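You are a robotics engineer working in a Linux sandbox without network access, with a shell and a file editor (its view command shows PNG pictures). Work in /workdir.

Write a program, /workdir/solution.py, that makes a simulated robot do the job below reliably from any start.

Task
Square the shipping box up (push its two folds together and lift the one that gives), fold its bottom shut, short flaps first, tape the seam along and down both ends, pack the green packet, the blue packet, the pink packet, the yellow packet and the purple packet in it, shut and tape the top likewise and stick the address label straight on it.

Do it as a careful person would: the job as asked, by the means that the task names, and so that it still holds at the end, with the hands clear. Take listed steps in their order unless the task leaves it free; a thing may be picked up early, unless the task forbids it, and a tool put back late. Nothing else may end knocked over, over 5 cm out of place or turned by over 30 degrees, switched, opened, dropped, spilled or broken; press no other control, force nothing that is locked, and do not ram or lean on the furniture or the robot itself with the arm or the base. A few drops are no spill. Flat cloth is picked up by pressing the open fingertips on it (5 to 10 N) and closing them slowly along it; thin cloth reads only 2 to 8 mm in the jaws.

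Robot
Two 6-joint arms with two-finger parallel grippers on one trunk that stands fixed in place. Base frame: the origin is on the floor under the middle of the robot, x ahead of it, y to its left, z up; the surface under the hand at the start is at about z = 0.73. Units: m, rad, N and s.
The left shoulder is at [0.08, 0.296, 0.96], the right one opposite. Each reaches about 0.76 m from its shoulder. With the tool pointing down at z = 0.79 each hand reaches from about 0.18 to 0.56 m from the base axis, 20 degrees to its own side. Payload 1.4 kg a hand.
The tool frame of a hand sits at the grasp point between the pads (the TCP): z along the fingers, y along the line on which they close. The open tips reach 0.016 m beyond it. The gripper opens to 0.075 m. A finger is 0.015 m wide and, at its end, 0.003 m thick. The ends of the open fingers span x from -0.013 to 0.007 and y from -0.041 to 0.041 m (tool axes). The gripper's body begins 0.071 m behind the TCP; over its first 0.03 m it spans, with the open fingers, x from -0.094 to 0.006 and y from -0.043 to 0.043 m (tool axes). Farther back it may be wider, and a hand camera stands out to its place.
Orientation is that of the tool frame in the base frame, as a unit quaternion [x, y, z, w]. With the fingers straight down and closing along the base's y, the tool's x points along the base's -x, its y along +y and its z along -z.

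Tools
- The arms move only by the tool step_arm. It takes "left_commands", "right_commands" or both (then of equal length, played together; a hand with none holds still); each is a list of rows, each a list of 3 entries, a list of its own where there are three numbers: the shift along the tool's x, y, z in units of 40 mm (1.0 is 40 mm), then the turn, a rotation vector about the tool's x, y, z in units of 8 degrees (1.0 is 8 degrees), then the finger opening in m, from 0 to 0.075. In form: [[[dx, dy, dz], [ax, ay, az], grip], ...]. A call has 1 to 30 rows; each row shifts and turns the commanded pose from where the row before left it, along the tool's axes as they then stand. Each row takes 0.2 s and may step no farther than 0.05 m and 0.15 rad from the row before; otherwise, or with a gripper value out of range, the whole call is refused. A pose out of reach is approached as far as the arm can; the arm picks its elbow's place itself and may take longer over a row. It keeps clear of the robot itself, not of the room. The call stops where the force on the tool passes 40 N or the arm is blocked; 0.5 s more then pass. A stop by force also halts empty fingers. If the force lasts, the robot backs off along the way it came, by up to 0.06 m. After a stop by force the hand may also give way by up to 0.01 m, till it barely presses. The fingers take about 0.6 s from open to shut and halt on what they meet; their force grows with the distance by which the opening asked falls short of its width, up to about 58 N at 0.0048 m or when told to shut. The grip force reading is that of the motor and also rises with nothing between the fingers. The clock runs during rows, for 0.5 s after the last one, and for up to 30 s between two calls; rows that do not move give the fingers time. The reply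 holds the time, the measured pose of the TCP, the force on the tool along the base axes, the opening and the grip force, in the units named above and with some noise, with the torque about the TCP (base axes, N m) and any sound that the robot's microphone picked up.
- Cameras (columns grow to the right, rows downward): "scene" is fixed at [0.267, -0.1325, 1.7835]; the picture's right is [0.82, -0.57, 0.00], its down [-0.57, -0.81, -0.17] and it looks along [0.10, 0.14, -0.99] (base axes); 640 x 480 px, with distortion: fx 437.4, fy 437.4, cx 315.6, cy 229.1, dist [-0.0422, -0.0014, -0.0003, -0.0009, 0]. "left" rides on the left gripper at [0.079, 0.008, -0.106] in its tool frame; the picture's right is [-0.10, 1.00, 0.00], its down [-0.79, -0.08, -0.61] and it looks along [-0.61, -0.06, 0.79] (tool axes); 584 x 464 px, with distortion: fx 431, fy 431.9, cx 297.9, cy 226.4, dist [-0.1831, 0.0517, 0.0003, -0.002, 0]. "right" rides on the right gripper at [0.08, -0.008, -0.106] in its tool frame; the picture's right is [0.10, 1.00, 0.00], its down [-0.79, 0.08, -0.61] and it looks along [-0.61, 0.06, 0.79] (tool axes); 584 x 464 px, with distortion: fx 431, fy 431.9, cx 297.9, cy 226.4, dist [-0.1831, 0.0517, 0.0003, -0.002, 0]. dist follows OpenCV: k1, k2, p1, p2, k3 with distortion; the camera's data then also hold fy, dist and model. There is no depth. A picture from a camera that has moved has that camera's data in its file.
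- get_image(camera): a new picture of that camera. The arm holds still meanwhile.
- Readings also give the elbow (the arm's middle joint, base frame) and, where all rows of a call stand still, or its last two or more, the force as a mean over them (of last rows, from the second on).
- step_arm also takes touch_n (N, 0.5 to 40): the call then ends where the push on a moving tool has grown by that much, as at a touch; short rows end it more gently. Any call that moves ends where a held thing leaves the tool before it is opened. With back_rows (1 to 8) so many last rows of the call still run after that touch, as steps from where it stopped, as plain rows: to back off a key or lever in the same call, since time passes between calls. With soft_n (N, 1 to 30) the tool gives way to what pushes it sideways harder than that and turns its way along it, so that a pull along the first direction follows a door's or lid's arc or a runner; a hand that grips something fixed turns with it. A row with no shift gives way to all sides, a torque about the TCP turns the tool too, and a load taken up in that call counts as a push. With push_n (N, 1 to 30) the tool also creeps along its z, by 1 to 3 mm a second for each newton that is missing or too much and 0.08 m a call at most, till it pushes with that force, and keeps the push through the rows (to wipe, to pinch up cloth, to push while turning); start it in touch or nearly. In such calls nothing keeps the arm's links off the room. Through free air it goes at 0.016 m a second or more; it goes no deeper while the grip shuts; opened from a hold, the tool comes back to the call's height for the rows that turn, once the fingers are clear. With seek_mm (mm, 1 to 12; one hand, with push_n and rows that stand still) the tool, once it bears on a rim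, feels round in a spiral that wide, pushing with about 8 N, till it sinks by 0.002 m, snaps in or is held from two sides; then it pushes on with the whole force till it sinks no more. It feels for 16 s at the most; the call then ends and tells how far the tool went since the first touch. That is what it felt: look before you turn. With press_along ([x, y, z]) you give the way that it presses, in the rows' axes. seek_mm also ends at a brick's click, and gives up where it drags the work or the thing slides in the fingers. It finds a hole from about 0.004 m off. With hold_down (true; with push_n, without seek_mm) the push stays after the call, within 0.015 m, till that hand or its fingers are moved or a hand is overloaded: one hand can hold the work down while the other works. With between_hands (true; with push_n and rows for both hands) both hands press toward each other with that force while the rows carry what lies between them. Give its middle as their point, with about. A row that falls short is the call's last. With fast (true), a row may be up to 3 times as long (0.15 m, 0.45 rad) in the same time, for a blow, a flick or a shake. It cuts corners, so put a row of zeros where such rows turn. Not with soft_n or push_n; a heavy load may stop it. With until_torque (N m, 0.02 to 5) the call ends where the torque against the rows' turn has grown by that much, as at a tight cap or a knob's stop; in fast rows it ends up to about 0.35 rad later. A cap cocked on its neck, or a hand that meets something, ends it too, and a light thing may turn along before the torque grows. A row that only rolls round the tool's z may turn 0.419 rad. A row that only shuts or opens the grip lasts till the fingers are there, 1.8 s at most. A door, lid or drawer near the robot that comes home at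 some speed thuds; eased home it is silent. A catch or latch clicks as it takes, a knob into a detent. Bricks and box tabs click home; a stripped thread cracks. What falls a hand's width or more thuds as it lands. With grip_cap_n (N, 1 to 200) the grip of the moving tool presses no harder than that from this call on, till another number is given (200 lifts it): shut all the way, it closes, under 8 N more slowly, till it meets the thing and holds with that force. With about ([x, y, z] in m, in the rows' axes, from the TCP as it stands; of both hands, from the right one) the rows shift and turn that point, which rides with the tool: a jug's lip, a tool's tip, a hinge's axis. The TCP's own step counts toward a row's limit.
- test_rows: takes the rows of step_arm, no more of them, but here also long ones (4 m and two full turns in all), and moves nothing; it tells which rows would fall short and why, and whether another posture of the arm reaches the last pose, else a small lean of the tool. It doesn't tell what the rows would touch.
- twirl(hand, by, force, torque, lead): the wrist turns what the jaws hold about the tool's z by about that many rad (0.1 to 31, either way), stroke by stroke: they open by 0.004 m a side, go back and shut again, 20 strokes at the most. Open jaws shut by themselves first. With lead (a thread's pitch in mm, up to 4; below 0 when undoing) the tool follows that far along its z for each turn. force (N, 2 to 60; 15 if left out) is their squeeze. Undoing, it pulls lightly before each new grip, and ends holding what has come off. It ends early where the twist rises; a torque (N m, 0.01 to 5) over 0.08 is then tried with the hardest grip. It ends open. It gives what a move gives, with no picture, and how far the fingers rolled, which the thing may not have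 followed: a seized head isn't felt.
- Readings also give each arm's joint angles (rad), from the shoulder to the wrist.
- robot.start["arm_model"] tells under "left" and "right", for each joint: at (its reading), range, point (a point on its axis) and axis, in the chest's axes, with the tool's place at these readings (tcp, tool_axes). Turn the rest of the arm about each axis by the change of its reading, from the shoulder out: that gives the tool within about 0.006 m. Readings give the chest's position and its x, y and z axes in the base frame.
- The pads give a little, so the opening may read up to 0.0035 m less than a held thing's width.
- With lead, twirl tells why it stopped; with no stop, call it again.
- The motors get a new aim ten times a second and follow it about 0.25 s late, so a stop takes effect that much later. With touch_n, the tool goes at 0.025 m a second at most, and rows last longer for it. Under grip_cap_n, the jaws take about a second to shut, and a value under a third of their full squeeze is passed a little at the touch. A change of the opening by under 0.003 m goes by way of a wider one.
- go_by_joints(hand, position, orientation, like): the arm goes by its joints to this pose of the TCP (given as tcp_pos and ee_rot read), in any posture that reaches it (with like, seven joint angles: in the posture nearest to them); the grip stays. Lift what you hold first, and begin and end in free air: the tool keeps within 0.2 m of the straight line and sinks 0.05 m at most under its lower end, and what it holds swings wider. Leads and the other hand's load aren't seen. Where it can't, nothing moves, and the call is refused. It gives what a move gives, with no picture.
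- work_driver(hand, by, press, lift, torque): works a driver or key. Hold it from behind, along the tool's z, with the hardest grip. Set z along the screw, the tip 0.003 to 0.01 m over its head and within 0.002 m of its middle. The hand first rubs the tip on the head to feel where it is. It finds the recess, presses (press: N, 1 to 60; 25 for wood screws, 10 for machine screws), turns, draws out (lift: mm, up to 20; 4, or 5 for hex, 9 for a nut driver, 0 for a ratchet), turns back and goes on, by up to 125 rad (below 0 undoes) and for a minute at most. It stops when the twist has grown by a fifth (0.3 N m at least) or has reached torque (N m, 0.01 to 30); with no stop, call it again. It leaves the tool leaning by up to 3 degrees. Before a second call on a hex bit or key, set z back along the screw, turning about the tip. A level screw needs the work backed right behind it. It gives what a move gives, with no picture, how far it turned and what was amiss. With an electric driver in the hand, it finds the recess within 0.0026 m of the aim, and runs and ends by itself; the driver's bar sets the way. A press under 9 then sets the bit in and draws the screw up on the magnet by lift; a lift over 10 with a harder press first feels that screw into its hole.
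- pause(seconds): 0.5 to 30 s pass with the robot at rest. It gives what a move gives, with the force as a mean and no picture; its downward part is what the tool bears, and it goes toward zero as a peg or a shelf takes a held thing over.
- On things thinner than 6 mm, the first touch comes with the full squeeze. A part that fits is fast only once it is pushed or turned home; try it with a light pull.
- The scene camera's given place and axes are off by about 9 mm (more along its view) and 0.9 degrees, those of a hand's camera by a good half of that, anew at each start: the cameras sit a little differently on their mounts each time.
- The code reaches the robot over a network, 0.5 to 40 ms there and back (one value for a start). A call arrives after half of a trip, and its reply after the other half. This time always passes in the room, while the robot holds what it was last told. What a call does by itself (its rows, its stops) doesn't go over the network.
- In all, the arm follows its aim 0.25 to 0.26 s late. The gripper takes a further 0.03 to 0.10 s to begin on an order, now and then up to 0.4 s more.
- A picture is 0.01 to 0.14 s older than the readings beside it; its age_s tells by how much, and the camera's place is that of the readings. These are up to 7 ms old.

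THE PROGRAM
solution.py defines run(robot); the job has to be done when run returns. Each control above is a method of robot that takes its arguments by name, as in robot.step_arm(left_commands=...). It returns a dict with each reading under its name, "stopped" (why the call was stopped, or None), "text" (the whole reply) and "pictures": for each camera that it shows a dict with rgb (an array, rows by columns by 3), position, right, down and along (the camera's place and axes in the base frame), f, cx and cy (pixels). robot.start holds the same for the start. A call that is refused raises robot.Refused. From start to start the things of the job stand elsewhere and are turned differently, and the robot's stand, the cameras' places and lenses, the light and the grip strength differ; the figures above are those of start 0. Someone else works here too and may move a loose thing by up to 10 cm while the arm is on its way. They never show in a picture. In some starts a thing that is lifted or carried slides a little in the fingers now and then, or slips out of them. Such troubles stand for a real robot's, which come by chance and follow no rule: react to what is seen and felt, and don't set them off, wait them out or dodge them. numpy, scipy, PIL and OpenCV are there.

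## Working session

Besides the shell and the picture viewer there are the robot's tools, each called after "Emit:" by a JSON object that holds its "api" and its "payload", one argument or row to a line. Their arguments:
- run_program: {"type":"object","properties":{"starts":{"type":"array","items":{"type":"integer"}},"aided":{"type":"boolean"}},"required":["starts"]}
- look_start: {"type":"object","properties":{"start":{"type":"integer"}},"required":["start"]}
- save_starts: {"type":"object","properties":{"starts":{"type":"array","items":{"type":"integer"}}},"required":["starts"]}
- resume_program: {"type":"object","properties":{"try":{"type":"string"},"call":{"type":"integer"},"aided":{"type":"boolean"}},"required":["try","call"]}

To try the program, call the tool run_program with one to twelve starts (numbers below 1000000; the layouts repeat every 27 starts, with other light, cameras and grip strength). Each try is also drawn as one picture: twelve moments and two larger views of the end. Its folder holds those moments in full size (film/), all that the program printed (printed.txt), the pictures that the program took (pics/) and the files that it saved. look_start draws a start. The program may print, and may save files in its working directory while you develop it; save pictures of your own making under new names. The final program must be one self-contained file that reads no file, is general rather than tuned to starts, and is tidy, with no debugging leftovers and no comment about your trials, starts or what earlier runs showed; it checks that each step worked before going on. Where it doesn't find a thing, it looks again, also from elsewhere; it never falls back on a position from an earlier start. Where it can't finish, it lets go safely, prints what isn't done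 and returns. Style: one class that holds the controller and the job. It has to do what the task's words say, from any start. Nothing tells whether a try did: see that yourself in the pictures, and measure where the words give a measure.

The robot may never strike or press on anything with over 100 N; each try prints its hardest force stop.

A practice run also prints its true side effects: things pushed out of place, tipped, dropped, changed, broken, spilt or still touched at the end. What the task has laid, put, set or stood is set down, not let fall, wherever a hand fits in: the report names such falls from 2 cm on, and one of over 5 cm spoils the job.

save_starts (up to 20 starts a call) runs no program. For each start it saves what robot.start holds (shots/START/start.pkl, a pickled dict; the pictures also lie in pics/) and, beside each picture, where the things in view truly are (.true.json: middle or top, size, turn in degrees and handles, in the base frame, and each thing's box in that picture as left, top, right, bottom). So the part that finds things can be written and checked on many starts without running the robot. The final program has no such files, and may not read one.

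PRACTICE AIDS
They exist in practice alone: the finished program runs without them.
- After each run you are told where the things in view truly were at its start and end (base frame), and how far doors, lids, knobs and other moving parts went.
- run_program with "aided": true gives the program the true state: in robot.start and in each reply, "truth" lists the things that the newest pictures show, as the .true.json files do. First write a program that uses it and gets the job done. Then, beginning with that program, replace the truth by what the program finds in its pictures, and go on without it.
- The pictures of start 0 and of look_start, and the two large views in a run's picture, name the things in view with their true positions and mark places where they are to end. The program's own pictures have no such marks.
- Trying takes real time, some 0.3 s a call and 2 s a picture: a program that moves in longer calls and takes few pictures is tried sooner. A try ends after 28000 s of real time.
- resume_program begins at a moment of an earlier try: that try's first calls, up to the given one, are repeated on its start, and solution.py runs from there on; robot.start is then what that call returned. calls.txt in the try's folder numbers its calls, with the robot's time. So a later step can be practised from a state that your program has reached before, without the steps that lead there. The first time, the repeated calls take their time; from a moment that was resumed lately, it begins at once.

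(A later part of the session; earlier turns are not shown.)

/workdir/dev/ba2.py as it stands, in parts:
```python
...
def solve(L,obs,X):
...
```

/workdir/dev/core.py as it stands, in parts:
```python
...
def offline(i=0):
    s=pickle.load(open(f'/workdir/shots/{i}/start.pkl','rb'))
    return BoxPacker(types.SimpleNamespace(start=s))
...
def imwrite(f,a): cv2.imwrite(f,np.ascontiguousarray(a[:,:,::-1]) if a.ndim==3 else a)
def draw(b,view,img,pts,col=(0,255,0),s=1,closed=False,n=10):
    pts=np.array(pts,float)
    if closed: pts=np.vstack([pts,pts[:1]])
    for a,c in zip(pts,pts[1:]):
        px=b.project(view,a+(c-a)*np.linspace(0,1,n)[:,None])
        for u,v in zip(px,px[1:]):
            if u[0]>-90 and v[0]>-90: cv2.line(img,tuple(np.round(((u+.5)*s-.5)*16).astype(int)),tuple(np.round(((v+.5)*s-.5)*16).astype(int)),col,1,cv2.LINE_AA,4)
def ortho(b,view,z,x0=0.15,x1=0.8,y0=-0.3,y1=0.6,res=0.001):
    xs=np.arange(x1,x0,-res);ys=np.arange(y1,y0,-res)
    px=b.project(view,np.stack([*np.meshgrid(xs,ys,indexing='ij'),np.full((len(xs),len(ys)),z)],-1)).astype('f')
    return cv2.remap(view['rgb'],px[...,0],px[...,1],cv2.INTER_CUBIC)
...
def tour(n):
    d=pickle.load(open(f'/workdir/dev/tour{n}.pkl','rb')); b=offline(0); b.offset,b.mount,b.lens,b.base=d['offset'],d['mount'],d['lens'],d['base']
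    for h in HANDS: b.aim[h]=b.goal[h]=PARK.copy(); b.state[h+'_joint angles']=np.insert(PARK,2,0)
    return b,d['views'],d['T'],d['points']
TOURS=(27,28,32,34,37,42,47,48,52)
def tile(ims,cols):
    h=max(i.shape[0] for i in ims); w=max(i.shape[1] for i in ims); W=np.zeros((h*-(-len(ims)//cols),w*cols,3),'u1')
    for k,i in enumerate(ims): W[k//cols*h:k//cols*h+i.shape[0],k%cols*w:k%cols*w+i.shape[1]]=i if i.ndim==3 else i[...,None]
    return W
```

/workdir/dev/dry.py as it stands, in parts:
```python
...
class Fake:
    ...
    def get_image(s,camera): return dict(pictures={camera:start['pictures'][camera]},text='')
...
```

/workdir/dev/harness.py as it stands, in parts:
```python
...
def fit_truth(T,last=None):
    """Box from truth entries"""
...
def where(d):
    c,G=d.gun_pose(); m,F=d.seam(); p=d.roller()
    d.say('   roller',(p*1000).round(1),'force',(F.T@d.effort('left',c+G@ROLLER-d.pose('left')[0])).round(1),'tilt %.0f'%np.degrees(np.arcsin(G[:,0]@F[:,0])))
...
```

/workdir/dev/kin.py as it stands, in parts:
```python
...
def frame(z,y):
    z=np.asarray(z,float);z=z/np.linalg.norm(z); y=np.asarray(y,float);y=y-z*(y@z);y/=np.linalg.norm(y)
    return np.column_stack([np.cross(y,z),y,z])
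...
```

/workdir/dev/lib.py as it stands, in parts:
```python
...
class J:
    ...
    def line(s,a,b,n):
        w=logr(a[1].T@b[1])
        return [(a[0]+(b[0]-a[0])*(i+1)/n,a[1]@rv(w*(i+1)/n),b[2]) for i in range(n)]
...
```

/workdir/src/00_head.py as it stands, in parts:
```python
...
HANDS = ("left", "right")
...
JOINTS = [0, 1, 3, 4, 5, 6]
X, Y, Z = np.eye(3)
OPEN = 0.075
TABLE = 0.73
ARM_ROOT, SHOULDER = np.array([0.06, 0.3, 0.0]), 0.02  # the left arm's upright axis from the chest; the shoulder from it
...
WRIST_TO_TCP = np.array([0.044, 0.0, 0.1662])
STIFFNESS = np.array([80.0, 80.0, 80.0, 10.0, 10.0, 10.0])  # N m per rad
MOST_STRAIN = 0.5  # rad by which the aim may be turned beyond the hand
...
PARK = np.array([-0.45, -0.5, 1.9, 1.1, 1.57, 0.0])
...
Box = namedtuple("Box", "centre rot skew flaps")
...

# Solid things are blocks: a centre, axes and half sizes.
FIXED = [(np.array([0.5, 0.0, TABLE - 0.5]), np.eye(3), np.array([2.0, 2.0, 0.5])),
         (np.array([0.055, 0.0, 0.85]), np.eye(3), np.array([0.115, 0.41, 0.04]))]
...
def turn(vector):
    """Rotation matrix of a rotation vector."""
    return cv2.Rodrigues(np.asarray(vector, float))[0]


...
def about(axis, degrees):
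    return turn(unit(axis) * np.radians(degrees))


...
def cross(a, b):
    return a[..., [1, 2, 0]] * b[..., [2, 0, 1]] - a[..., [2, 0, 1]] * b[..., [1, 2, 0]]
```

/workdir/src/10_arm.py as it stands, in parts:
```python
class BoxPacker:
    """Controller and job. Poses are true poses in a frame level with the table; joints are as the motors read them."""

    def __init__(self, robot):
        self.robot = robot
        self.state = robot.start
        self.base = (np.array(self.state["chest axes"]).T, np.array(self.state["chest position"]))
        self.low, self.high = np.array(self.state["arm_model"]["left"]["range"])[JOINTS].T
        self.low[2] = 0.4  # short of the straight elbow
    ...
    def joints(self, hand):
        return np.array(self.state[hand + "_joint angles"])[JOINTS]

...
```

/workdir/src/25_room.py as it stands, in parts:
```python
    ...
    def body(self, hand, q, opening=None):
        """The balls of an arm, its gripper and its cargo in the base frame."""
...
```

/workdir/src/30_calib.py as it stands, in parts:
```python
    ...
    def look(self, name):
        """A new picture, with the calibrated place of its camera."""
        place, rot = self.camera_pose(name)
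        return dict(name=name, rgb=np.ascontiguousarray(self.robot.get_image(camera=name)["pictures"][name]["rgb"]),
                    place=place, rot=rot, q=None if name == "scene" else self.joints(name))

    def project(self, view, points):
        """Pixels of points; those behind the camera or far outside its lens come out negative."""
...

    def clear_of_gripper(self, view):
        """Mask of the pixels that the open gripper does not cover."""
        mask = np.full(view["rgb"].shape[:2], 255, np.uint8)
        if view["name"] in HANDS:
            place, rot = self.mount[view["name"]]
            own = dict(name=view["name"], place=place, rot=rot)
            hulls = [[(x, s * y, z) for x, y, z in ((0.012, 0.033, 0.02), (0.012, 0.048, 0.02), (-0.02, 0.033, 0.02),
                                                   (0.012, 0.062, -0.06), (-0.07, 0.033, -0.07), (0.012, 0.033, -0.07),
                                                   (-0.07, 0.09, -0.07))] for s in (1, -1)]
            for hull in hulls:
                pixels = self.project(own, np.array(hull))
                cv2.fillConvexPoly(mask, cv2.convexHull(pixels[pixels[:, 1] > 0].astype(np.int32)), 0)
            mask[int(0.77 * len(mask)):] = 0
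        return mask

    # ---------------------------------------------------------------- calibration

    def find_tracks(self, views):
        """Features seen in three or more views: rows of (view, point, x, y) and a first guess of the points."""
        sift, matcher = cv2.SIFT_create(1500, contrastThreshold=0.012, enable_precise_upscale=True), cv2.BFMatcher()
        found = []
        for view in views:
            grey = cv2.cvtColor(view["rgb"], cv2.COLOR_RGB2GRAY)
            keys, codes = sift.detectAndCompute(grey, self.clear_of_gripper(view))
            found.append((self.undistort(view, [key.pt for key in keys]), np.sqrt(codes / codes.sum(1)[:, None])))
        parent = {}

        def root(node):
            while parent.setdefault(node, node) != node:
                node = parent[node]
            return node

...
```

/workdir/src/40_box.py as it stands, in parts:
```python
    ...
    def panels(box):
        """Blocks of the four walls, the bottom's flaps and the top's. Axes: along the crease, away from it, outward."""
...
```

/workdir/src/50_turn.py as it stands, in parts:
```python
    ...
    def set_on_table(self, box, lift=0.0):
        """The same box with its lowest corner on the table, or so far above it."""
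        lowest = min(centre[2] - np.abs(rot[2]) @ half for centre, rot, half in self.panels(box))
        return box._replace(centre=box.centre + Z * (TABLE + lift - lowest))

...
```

View /workdir/v/a.png

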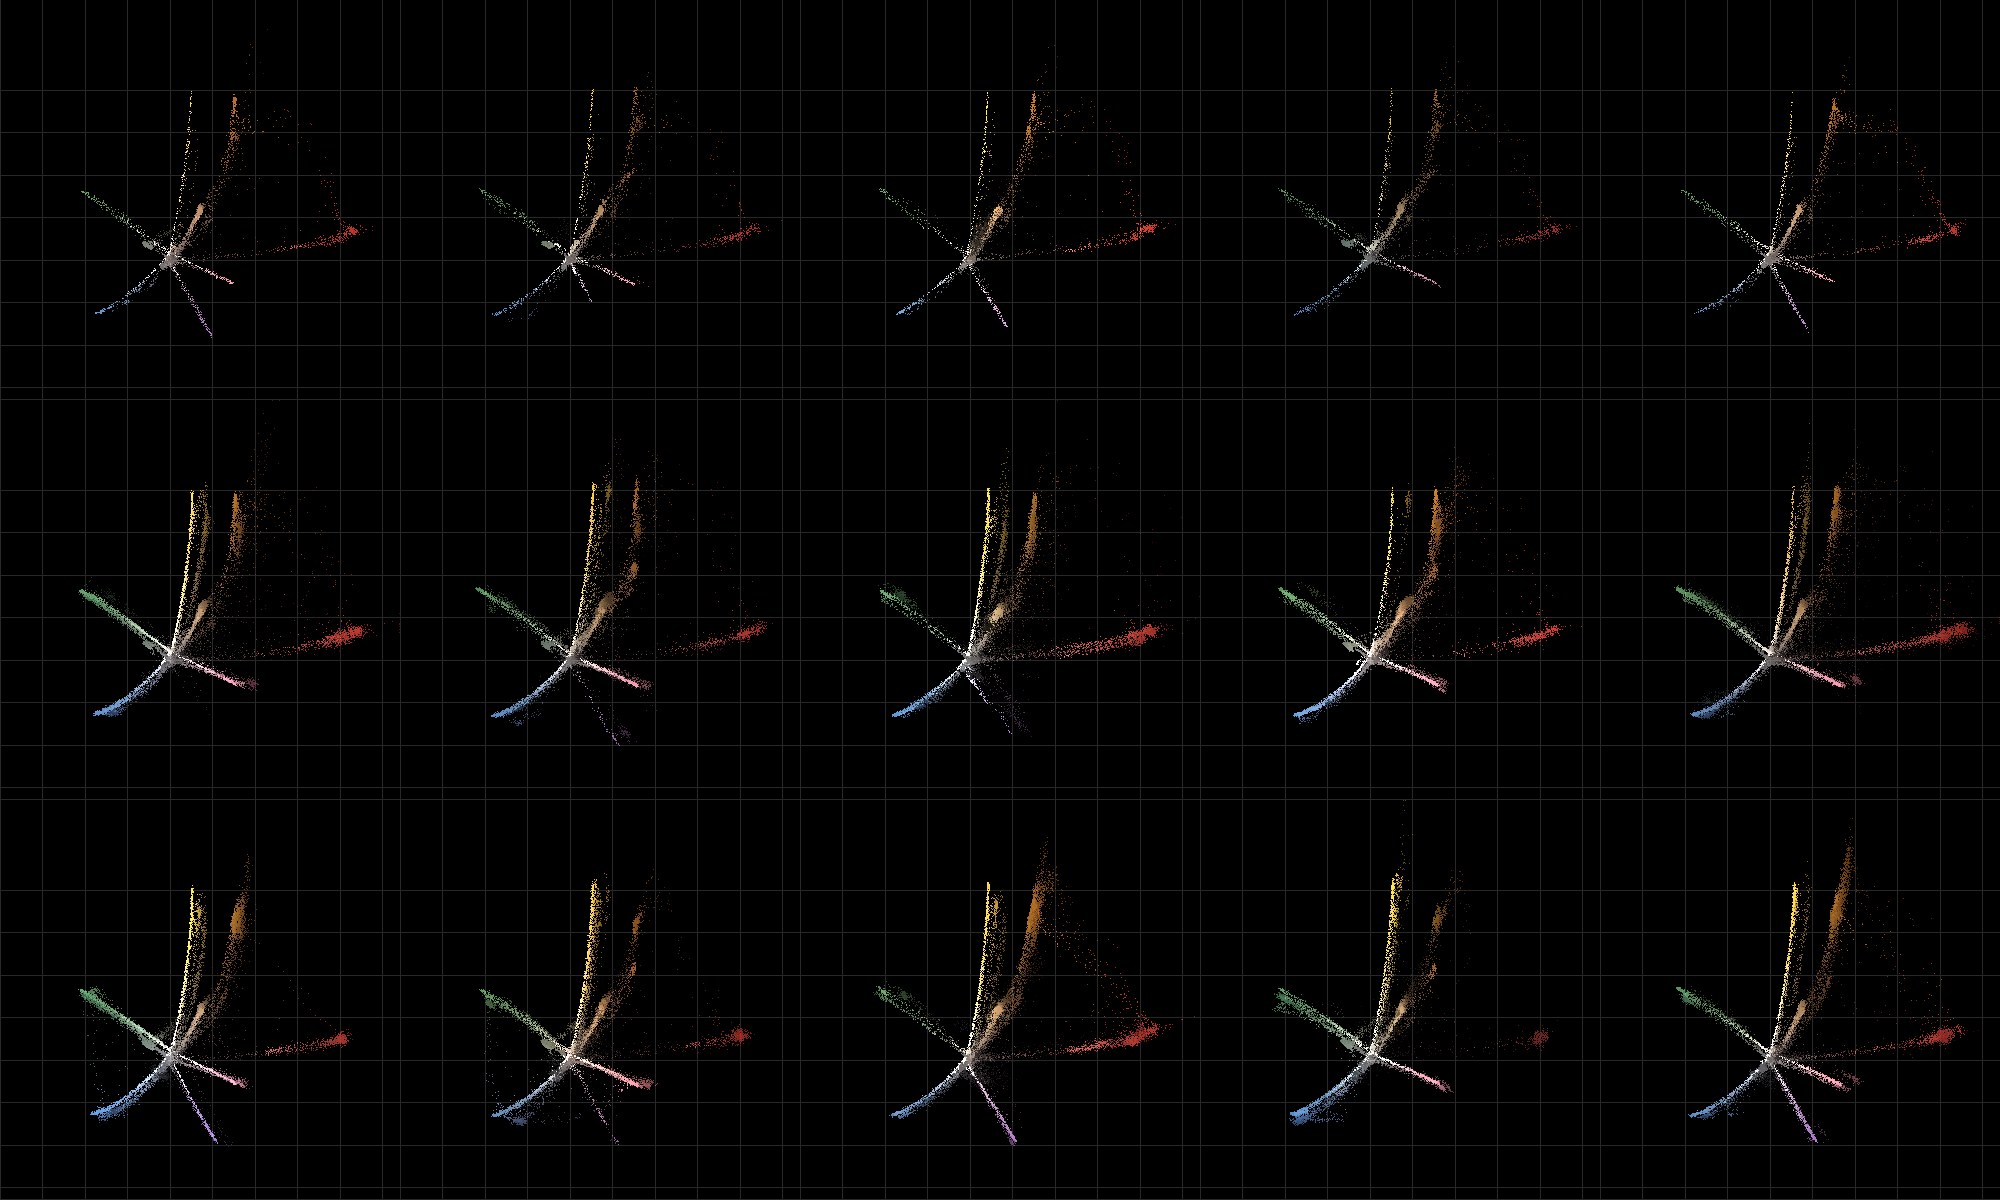

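```bash
cd /workdir; cat > dev/t_a.py <<'E'
exec(open('/workdir/dev/core.py').read())
b,V,T,P=tour(37); ims=[V[0]['rgb'].copy(),V[1]['rgb']]
for z,col in((0.95,(0,255,0)),):
    draw(b,V[0],ims[0],[(0.0,0.5,z),(0.29,0.5,z),(0.29,0.8,z)],col); draw(b,V[0],ims[0],[(0.29,0.5,0.0),(0.29,0.5,z)],col)
ims+=[v['rgb'] for v in V if v['n'] in(31,)]
for i in (5,7,18):
    b2=offline(i); s=b2.state['pictures']['scene']; v=dict(name='scene',rgb=np.ascontiguousarray(s['rgb']),place=b2.mount['scene'][0],rot=b2.mount['scene'][1])
    im=ortho(b2,v,0.73,0.0,0.9,-0.45,0.85,0.002); im[int((0.9-0.2)/0.002)]=255; ims.append(im); print(i,v['place'])
imwrite('/workdir/v/a.png',(255*(tile(ims,3)/255)**0.75).astype('u1'))
E
python3 dev/t_a.py
```

```text
5 [-0.0213 -0.1209  1.9786]
7 [ 0.0806 -0.1053  1.7531]
18 [ 0.0475 -0.156   1.7568]
```

View /workdir/v/a.png

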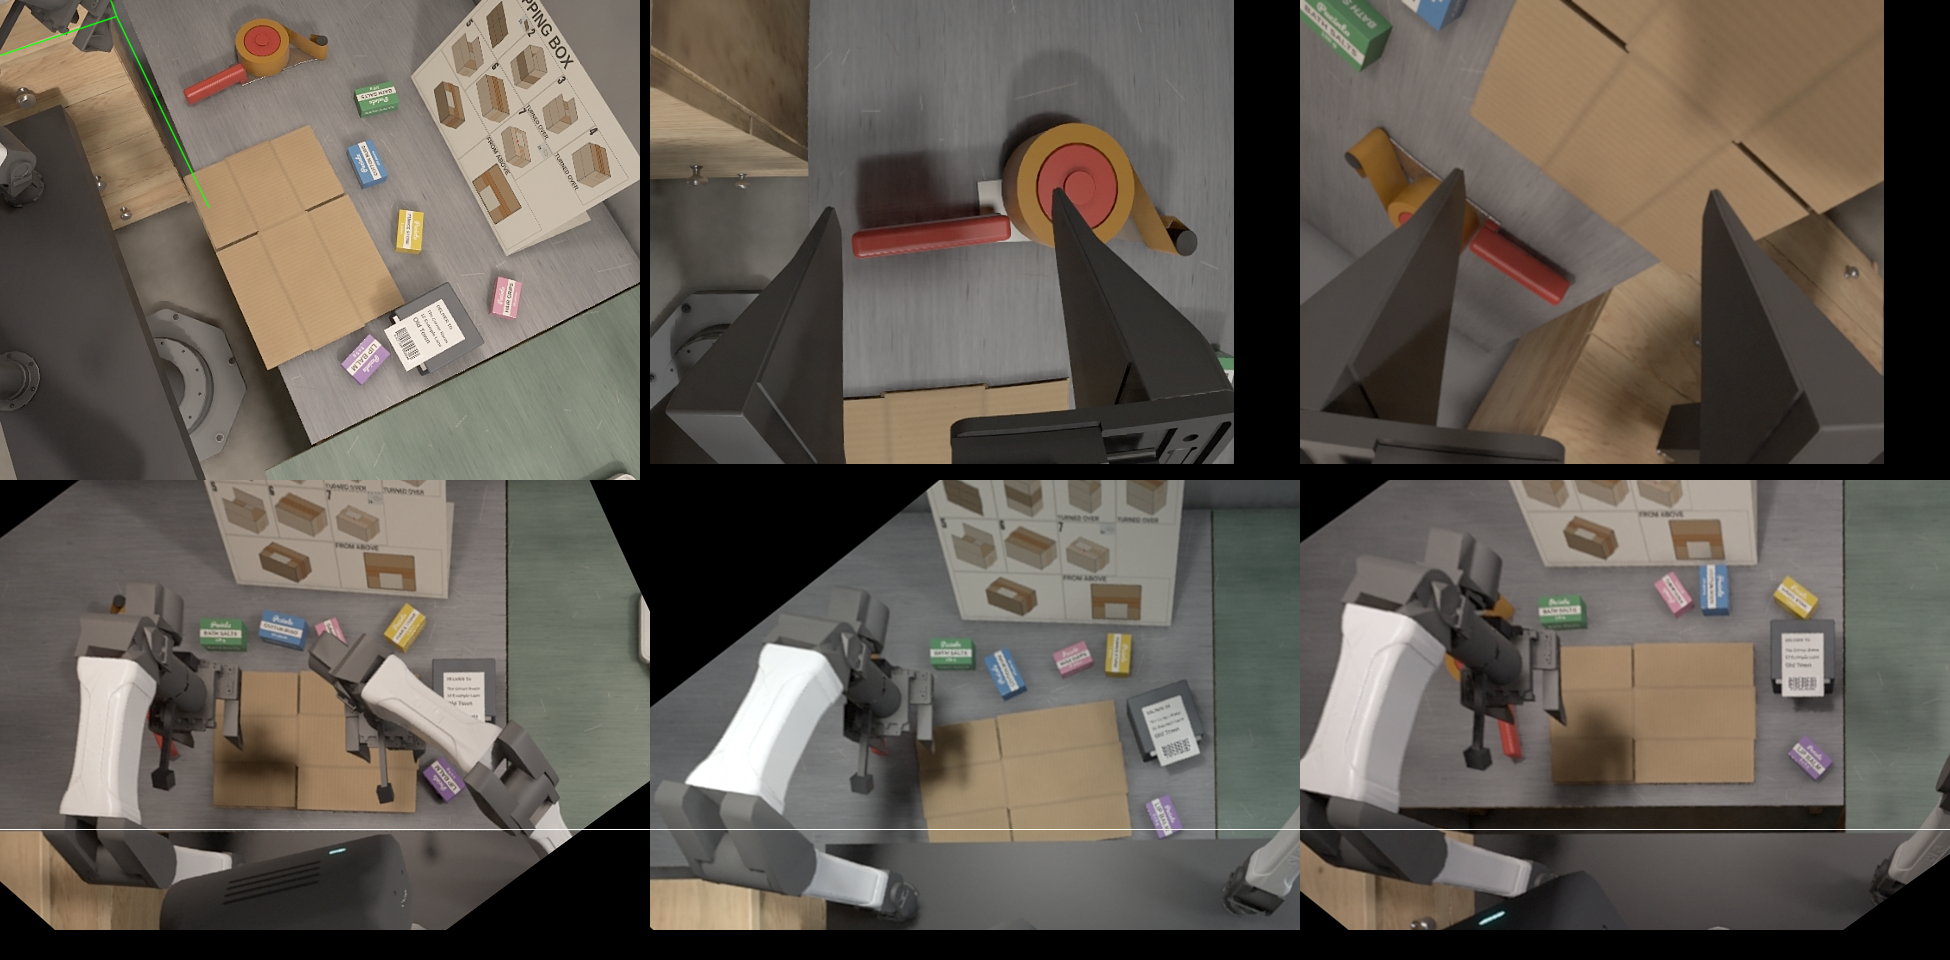

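```bash
cd /workdir
python3 - <<'E'
s=open('/workdir/src/00_head.py').read()
s=s.replace('''# Solid things are blocks''','''# Colours, as the logarithms of red and of blue over green, against the table's grey.
HUES = {"green": (-0.5, -0.39), "blue": (-0.4, 0.3), "pink": (0.39, 0.14), "yellow": (0.12, -0.9), "purple": (0.2, 0.37),
        "box": (0.18, -0.31), "gun": (1.0, -0.16)}
CELL = 0.003  # of a plan: a picture as it falls on a level plane, rows along x and columns along y
PLAN_X, PLAN_Y = np.arange(0.05, 0.95, CELL), np.arange(-0.45, 0.85, CELL)

# Solid things are blocks''')
s=s.replace('''class BoxPacker:''','''def stack(blocks):
    return tuple(np.array(part) for part in zip(*blocks))


def placed(blocks, centre, rot):
    """Blocks that are given in a thing's own frame, in the base frame."""
    return [(centre + rot @ middle, rot @ own, np.array(half)) for middle, own, half in blocks]


class BoxPacker:''')
open('/workdir/src/00_head.py','w').write(s)
E
cat > src/35_see.py <<'E'

    # ---------------------------------------------------------------- finding outlines

    @staticmethod
    def sample(image, pixels):
        pixels = pixels.astype(np.float32)
        return cv2.remap(image, pixels[..., 0], pixels[..., 1], cv2.INTER_LINEAR)

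    def plan(self, view, image, height):
        """An image of a view as it falls on a level plane."""
        return self.sample(image, self.project(view, np.stack(np.broadcast_arrays(PLAN_X[:, None], PLAN_Y, height), -1)))

    @staticmethod
    def colours(view):
        """For each pixel the logarithms of red and of blue over green, and of blue."""
        if "colours" not in view:
            logs = np.log(cv2.GaussianBlur(view["rgb"].astype(np.float32), (0, 0), 0.7) + 5)
            view["colours"] = np.dstack([logs[..., ::2] - logs[..., 1:2], logs[..., 2]])
        return view["colours"]

    def table_grey(self, views):
        """The commonest greyish colour on the table in a camera's views."""
        middle = (np.abs(PLAN_X - 0.5) < 0.22)[:, None] & (np.abs(PLAN_Y - 0.17) < 0.42)
        seen = np.vstack([self.plan(view, self.colours(view), TABLE)[middle & (self.plan(view, view["clear"], TABLE) == 255)]
                          for view in views])
        grey = np.array([0.05, -0.02])
        for radius in (0.15, 0.1, 0.06, 0.04):
            grey = np.median(seen[np.linalg.norm(seen[:, :2] - grey[:2], axis=1) < radius], 0)
        return grey.astype(np.float32)

    def likeness(self, view, name):
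        """How much each pixel looks like a thing, from 0 to 1."""
        colours = self.colours(view) - self.grey[view["name"]]
        if name == "label":
            return np.clip(0.35 + colours[..., 2] / 0.8, 0, 1)
        size = np.hypot(*HUES[name])
        u, v = np.float32(HUES[name] / size)
        along, off = colours[..., 0] * u + colours[..., 1] * v, np.abs(colours[..., 0] * v - colours[..., 1] * u)
        return np.float32(np.clip(2.5 * along / size - 0.5, 0, 1) * np.clip(2 - off / (0.02 + 0.17 * np.abs(along)), 0, 1))

    @staticmethod
    def cover(view, blocks, height):
        """The cells of a plan that blocks cover in a view."""
        cells, eye = np.zeros((len(PLAN_X), len(PLAN_Y)), np.uint8), view["place"]
        for centre, rot, half in blocks:
            corners = centre + (CORNERS * half) @ rot.T - eye
            flat = eye + corners * (height - eye[2]) / np.minimum(corners[:, 2:], -0.01)
            polygon = np.round((flat[:, 1::-1] - [PLAN_Y[0], PLAN_X[0]]) / CELL * 8).astype(np.int32)
            cv2.fillConvexPoly(cells, cv2.convexHull(polygon), 1, shift=3)
        return cells

    def search(self, name, view, shape, guess, turns, reach, hiders):
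        """Where near a guess (x, y, yaw) a shape best covers the thing's colour: the score, the share in sight and the place."""
        height = np.mean([centre[2] for centre, _, _ in shape(*guess)])
        known = np.float32((self.plan(view, view["clear"], height) == 255) & (self.cover(view, hiders, height) == 0))
        seen = (self.plan(view, self.likeness(view, name), height) - 0.35) * known
        for turns, reach in ((turns, reach), (np.arange(-9, 10, 3), 0.03)):
            found = []
            near = (np.hypot(PLAN_X[:, None] - guess[0], PLAN_Y - guess[1]) <= reach).astype(np.uint8)
            row, column = int((guess[0] - PLAN_X[0]) / CELL), int((guess[1] - PLAN_Y[0]) / CELL)
            for turned in turns:
                inside = self.cover(view, shape(guess[0], guess[1], guess[2] + turned), height)
                ring = cv2.dilate(inside, np.ones((7, 7), np.uint8)) - inside
                ring[row, column] |= 1 - inside[row, column]
                left, top, width, depth = cv2.boundingRect(inside + ring)
                window = np.s_[top:top + depth, left:left + width]
                scores = cv2.filter2D(seen, -1, np.float32(inside[window]) - ring[window], anchor=(column - left, row - top),
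                                      borderType=cv2.BORDER_CONSTANT)
                _, score, _, (k, i) = cv2.minMaxLoc(scores, near)
                found.append((score / (0.65 * inside.sum() + 0.35 * ring.sum()),
                              (guess[0] + (i - row) * CELL, guess[1] + (k - column) * CELL, guess[2] + turned)))
            score, guess = max(found)
        inside = self.cover(view, shape(*guess), height)
        return score, (known * inside).sum() / max(inside.sum(), 1), np.array(guess)

    @staticmethod
    def first_hit(eye, points, blocks):
        """How far along the way from the eye to each point the nearest block begins; infinite where there is none."""
        centres, rots, halves = blocks
        start, way = (eye - centres)[:, None] @ rots, (points - eye) @ rots + 1e-12
        ends = np.array([(sign * halves[:, None] - start) / way for sign in (1, -1)])
        enter, leave = ends.min(0).max(-1), ends.max(0).min(-1)
        return np.where((enter < leave) & (leave > 0), enter, np.inf).min(0)

    @staticmethod
    def edge_points(blocks):
        """Points along the edges of blocks, and the edges' directions."""
        points, directions = [], []
        for centre, rot, half in blocks:
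            for axis in range(3):
                count = int(half[axis] / 0.0035 + 0.5)
                shares = np.eye(3)[axis] * ((2 * np.arange(count) + 1) / max(count, 1))[:, None]
                points.append(centre + ((CORNERS[CORNERS[:, axis] < 0, None] + shares) * half).reshape(-1, 3) @ rot.T)
                directions.append(np.tile(rot[:, axis], (4 * count, 1)))
        return np.vstack(points), np.vstack(directions)

    def find_edges(self, name, view, points, directions, blocks, hiders, reach):
        """Of the points on the outline in a view: their indices, the outward directions, and how far out the true edge lies."""
        eye, sides = view["place"], cross(directions, points - view["place"])
        sides /= np.linalg.norm(sides, axis=1)[:, None]
        covered = [np.isfinite(self.first_hit(eye, points + sides * offset, blocks)) for offset in (-0.0002, 0.0002)]
        sides *= np.where(covered[0], 1, -1)[:, None]
        index = np.flatnonzero(covered[0] != covered[1])
        step = np.linalg.norm(points.mean(0) - eye) / self.lens[view["name"]][0][0, 0] / 2
        offsets = step * np.arange(-int(reach / step) - 7, int(reach / step) + 8)
        if len(index):
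            index = index[np.isinf(self.first_hit(eye, points[index] + sides[index] * 0.004, blocks))]
        if len(index):
            index = index[(self.first_hit(eye, points[index], hiders) > 0.99) & (
                self.sample(view["clear"], self.project(view, points[index, None] + sides[index, None] * offsets[::4, None])) == 255).all(1)]
        if not len(index):
            return index, sides[index], np.zeros(0), np.zeros(0)
        pixels = self.project(view, points[index, None] + sides[index, None] * offsets[:, None])
        sums = np.cumsum(self.sample(self.likeness(view, name), pixels), 1)
        drop = (2 * sums[:, 5:-5] - sums[:, :-10] - sums[:, 10:]) / 5
        rgb = self.sample(view["rgb"].astype(np.float32), pixels)
        slope = np.linalg.norm(rgb[:, 7:-3] - rgb[:, 4:-6], axis=2)
        merit = np.clip(drop, 0, 1) * slope * np.exp(-0.5 * (offsets[5:-5] / reach) ** 2)
        best, rows = np.clip(merit.argmax(1), 1, merit.shape[1] - 2), np.arange(len(index))
        before, peak, after = (slope[rows, best + k] for k in (-1, 0, 1))
        nudge = np.clip((after - before) / np.maximum(2 * (2 * peak - before - after), 1e-3), -1, 1)
        return index, sides[index], offsets[best + 5] + step * (0.5 + nudge), np.clip(4 * drop[rows, best] - 0.6, 0, 1)

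    def fit(self, name, views, shape, guess, spread, hiders):
        """Adjust the values of a shape till its outline lies on the thing's edges. Returns them and the share that does."""
        values, spread = np.array(guess, float), np.array(spread, float)
        for reach in (0.016, 0.011, 0.007, 0.005, 0.004):
            blocks = shape(*values)
            points, directions = self.edge_points(blocks)
            moves = np.stack([self.edge_points(shape(*values + step))[0] - points for step in np.diag(spread) / 100], -1) * 100
            index, sides, offsets, weights = (np.concatenate(part) for part in zip(
                *[self.find_edges(name, view, points, directions, stack(blocks), stack(hiders), reach) for view in views]))
            jac, step = np.einsum("ni,nik->nk", sides, moves[index]), np.zeros(len(values))
            for scale in np.array([1.0, 0.6, 0.4, 0.3, 0.3]) * reach:
                trust = weights / (1 + ((offsets - jac @ step) / scale) ** 2) ** 2 / 0.003 ** 2
                step = np.linalg.solve(jac.T * trust @ jac + np.eye(len(step)), jac.T * trust @ offsets + (guess - values) / spread)
            values = values + step * spread
        return values, (weights * (np.abs(offsets - jac @ step) < 0.0025)).sum() / max(len(index), 20)
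E
python3 - <<'E'
s=open('/workdir/src/00_head.py').read()
s=s.replace('''X, Y, Z = np.eye(3)
''','''X, Y, Z = np.eye(3)
CORNERS = np.array([(u, v, w) for u in (-1, 1) for v in (-1, 1) for w in (-1, 1)], float)
''')
open('/workdir/src/00_head.py','w').write(s)
s=open('/workdir/src/30_calib.py').read()
a=s.index('    def clear_of_gripper'); b=s.index('    # ---------------------------------------------------------------- calibration')
s=s[:a]+'''    def clear_of_robot(self, view):
        """Mask of the pixels that the arms do not cover."""
        mask, focal = np.full(view["rgb"].shape[:2], 255, np.uint8), self.lens[view["name"]][0][0, 0]
        for hand in HANDS:
            if hand == view["name"]:
                own = dict(zip(("place", "rot"), self.mount[hand]), name=hand)
                for side in (1, -1):
                    pixels = self.project(own, (FINGER + Y * self.state[hand + "_finger_gap"] / 2) * [1, side, 1])
                    cv2.fillConvexPoly(mask, cv2.convexHull(pixels[pixels[:, 1] > 0].astype(np.int32)), 0)
                mask[int(0.77 * len(mask)):] = 0
                continue
            balls = self.body(hand, self.joints(hand))
            sizes = focal * (1.3 * balls[:, 3] + 0.016) / np.maximum((balls[:, :3] - view["place"]) @ view["rot"][:, 2], 0.05)
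            for (u, v), size in zip(self.project(view, balls[:, :3]), sizes):
                if u != -99:
                    cv2.circle(mask, (int(u), int(v)), int(size), 0, -1)
        return mask

'''+s[b:]
s=s.replace('''        return dict(name=name, rgb=np.ascontiguousarray(self.robot.get_image(camera=name)["pictures"][name]["rgb"]),
                    place=place, rot=rot, q=None if name == "scene" else self.joints(name))
''','''        view = dict(name=name, rgb=np.ascontiguousarray(self.robot.get_image(camera=name)["pictures"][name]["rgb"]),
                    place=place, rot=rot, q=None if name == "scene" else self.joints(name))
        return dict(view, clear=self.clear_of_robot(view))
''').replace('self.clear_of_gripper(view)','view["clear"]')
open('/workdir/src/30_calib.py','w').write(s)
s=open('/workdir/src/00_head.py').read()
s=s.replace('''STIFFNESS =''','''FINGER = np.array([(0.012, -0.0045, 0.02), (0.012, 0.0105, 0.02), (-0.02, -0.0045, 0.02), (0.012, 0.0245, -0.06),
                   (-0.07, -0.0045, -0.07), (0.012, -0.0045, -0.07), (-0.07, 0.0525, -0.07)])  # a hull round a shut finger
STIFFNESS =''')
open('/workdir/src/00_head.py','w').write(s)
s=open('/workdir/dev/core.py').read()
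s=s.replace("""    return b,d['views'],d['T'],d['points']""","""    for v in d['views']:
        if v['name']!='scene': b.state[v['name']+'_joint angles']=np.insert(v['q'],2,0)
        v['clear']=b.clear_of_robot(v)
        for h in HANDS: b.state[h+'_joint angles']=np.insert(PARK,2,0)
    b.grey={c:b.table_grey([v for v in d['views'] if v['name']==c]) for c in b.lens}
    return b,d['views'],d['T'],d['points']
def show_fit(b,name,view,blocks,hiders,s=2,reach=0.005,pad=25):
    pts,dirs=b.edge_points(blocks); i,sd,off,w=b.find_edges(name,view,pts,dirs,stack(blocks),stack(hiders),reach)
    im=(255*(view['rgb']/255)**0.7).astype('u1'); im[view['clear']==0]//=2; im=cv2.resize(im,None,fx=s,fy=s,interpolation=cv2.INTER_CUBIC)
    for p,q,ww in zip(b.project(view,pts[i]),b.project(view,pts[i]+sd*off[:,None]),w):
        P,Q=(tuple(np.round(((x+.5)*s-.5)*16).astype(int)) for x in(p,q))
        cv2.line(im,P,Q,(255,0,0),1,cv2.LINE_AA,4); cv2.circle(im,P,16,(0,255,0) if ww>0.5 else (255,0,255),-1,cv2.LINE_AA,4)
    px=b.project(view,pts); px=px[px[:,0]>-90]
    if not len(px) or pad is None: return im
    lo=np.maximum(px.min(0)-pad,0).astype(int)*s; hi=np.maximum(px.max(0)+pad,1).astype(int)*s
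    return im[lo[1]:hi[1],lo[0]:hi[0]]""")
open('/workdir/dev/core.py','w').write(s)
E
cat > dev/t_b.py <<'E'
exec(open('/workdir/dev/core.py').read())
import time
ims=[]
for n in TOURS:
    b,V,T,P=tour(n); t=time.time()
    def flat(x,y,yaw): return b.set_on_table(Box(np.array([x,y,0]),about(Z,yaw-90)@np.column_stack([X,Z,-Y]),2,np.zeros((2,4))))
    sc,seen,g=b.search('box',V[0],lambda *v:b.panels(flat(*v)),(0.42,0.15,0),np.arange(-45,46,10),0.3,FIXED[1:])
    box=flat(*g); t1=time.time()
    def shape(*v): return b.panels(box._replace(centre=box.centre+v[:3],rot=turn(v[3:])@box.rot))
    v,share=b.fit('box',V,shape,np.zeros(6),[0.02]*3+[0.05]*3,FIXED[1:])
    print(n,'%.2f %.2f'%(sc,seen),g,(v[:3]*1000).round(1),np.degrees(v[3:]).round(2),'%.2f'%share,'%.1f %.1f'%(t1-t,time.time()-t1),fit_truth(T)[0].rot[:,0] if 0 else '')
    if n==37: ims=[show_fit(b,'box',w,shape(*v),FIXED[1:],1,pad=None) for w in V[:12]]
imwrite('/workdir/v/a.png',tile(ims,4))
E
python3 dev/t_b.py; grep -n "BOX" runs/034_start9/log.txt | head -2
```

```text
2:#2 BOX [0.415 0.1   0.735] a [0.   1.   0.02] h [ 1. -0. -0.] skew 2.0 [[0, 0, 0, 0], [0, 0, 0, 0]] err 0.4
20:#19 BOX [0.41  0.178 0.737] a [-0.01  1.   -0.  ] h [1.   0.01 0.  ] skew 2.0 [[0, 0, 0, 0], [0, 0, 0, 0]] err 0.5Traceback (most recent call last):
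  File "/workdir/dev/t_b.py", line 10, in <module>
    v,share=b.fit('box',V,shape,np.zeros(6),[0.02]*3+[0.05]*3,FIXED[1:])
            ~~~~~^^^^^^^^^^^^^^^^^^^^^^^^^^^^^^^^^^^^^^^^^^^^^^^^^^^^^^^
  File "solution", line 859, in fit
NameError: name 'stack' is not defined. Did you mean: 'Setback'?
```

```bash
cd /workdir; cat >> src/00_head.py <<'E'
def stack(blocks):
    return tuple(np.array(part) for part in zip(*blocks))


def placed(blocks, centre, rot):
    """Blocks that are given in a thing's own frame, in the base frame."""
    return [(centre + rot @ middle, rot @ own, np.array(half)) for middle, own, half in blocks]


E
tail -16 src/00_head.py | head -8; head -3 src/10_arm.py; sed -i 's/about(Z,yaw-90)@np.column_stack(\[X,Z,-Y\])/about(Z,yaw)@np.column_stack([Y,Z,X])/' dev/t_b.py; python3 dev/t_b.py
```

```text
    return out - np.swapaxes(out, -1, -2)


def cross(a, b):
    return a[..., [1, 2, 0]] * b[..., [2, 0, 1]] - a[..., [2, 0, 1]] * b[..., [1, 2, 0]]


def stack(blocks):
class BoxPacker:
    """Controller and job. Poses are true poses in a frame level with the table; joints are as the motors read them."""

27 0.97 1.00 [0.42  0.156 5.   ] [ 1.9  2.1 -3.1] [-0.12  1.05 -0.21] 0.91 0.2 1.8 
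28 0.96 1.00 [0.351 0.123 5.   ] [ 0.7 -0.5  0.5] [ 0.16  0.8  -1.33] 0.97 0.2 1.6 
32 0.97 1.00 [ 0.357  0.198 -2.   ] [ 1.6  2.4 -3.2] [0.03 1.25 0.49] 0.91 0.2 1.7 
34 0.86 0.91 [0.285 0.105 5.   ] [-3.4  0.3  0.5] [-0.14  1.07  1.48] 0.90 0.2 1.6 
37 0.93 1.00 [0.435 0.084 2.   ] [ 2.2  0.5 -4. ] [-0.22  0.9   1.33] 0.82 0.2 1.7 
42 0.95 1.00 [ 0.396  0.123 -5.   ] [ 1.9  0.3 -4.3] [ 0.02  0.64 -1.19] 0.93 0.2 1.6 
47 0.96 1.00 [ 0.474  0.117 -5.   ] [ 0.4  1.8 -1.8] [-0.47  0.43  1.05] 0.96 0.2 1.8 
48 0.96 1.00 [0.354 0.207 2.   ] [ 1.4  2.1 -0.1] [-0.1   0.97 -0.87] 0.92 0.2 1.6 
52 0.95 1.00 [ 0.381  0.102 15.   ] [-0.5  1.2 -2. ] [-0.03  0.83  0.14] 0.90 0.2 1.7 
```

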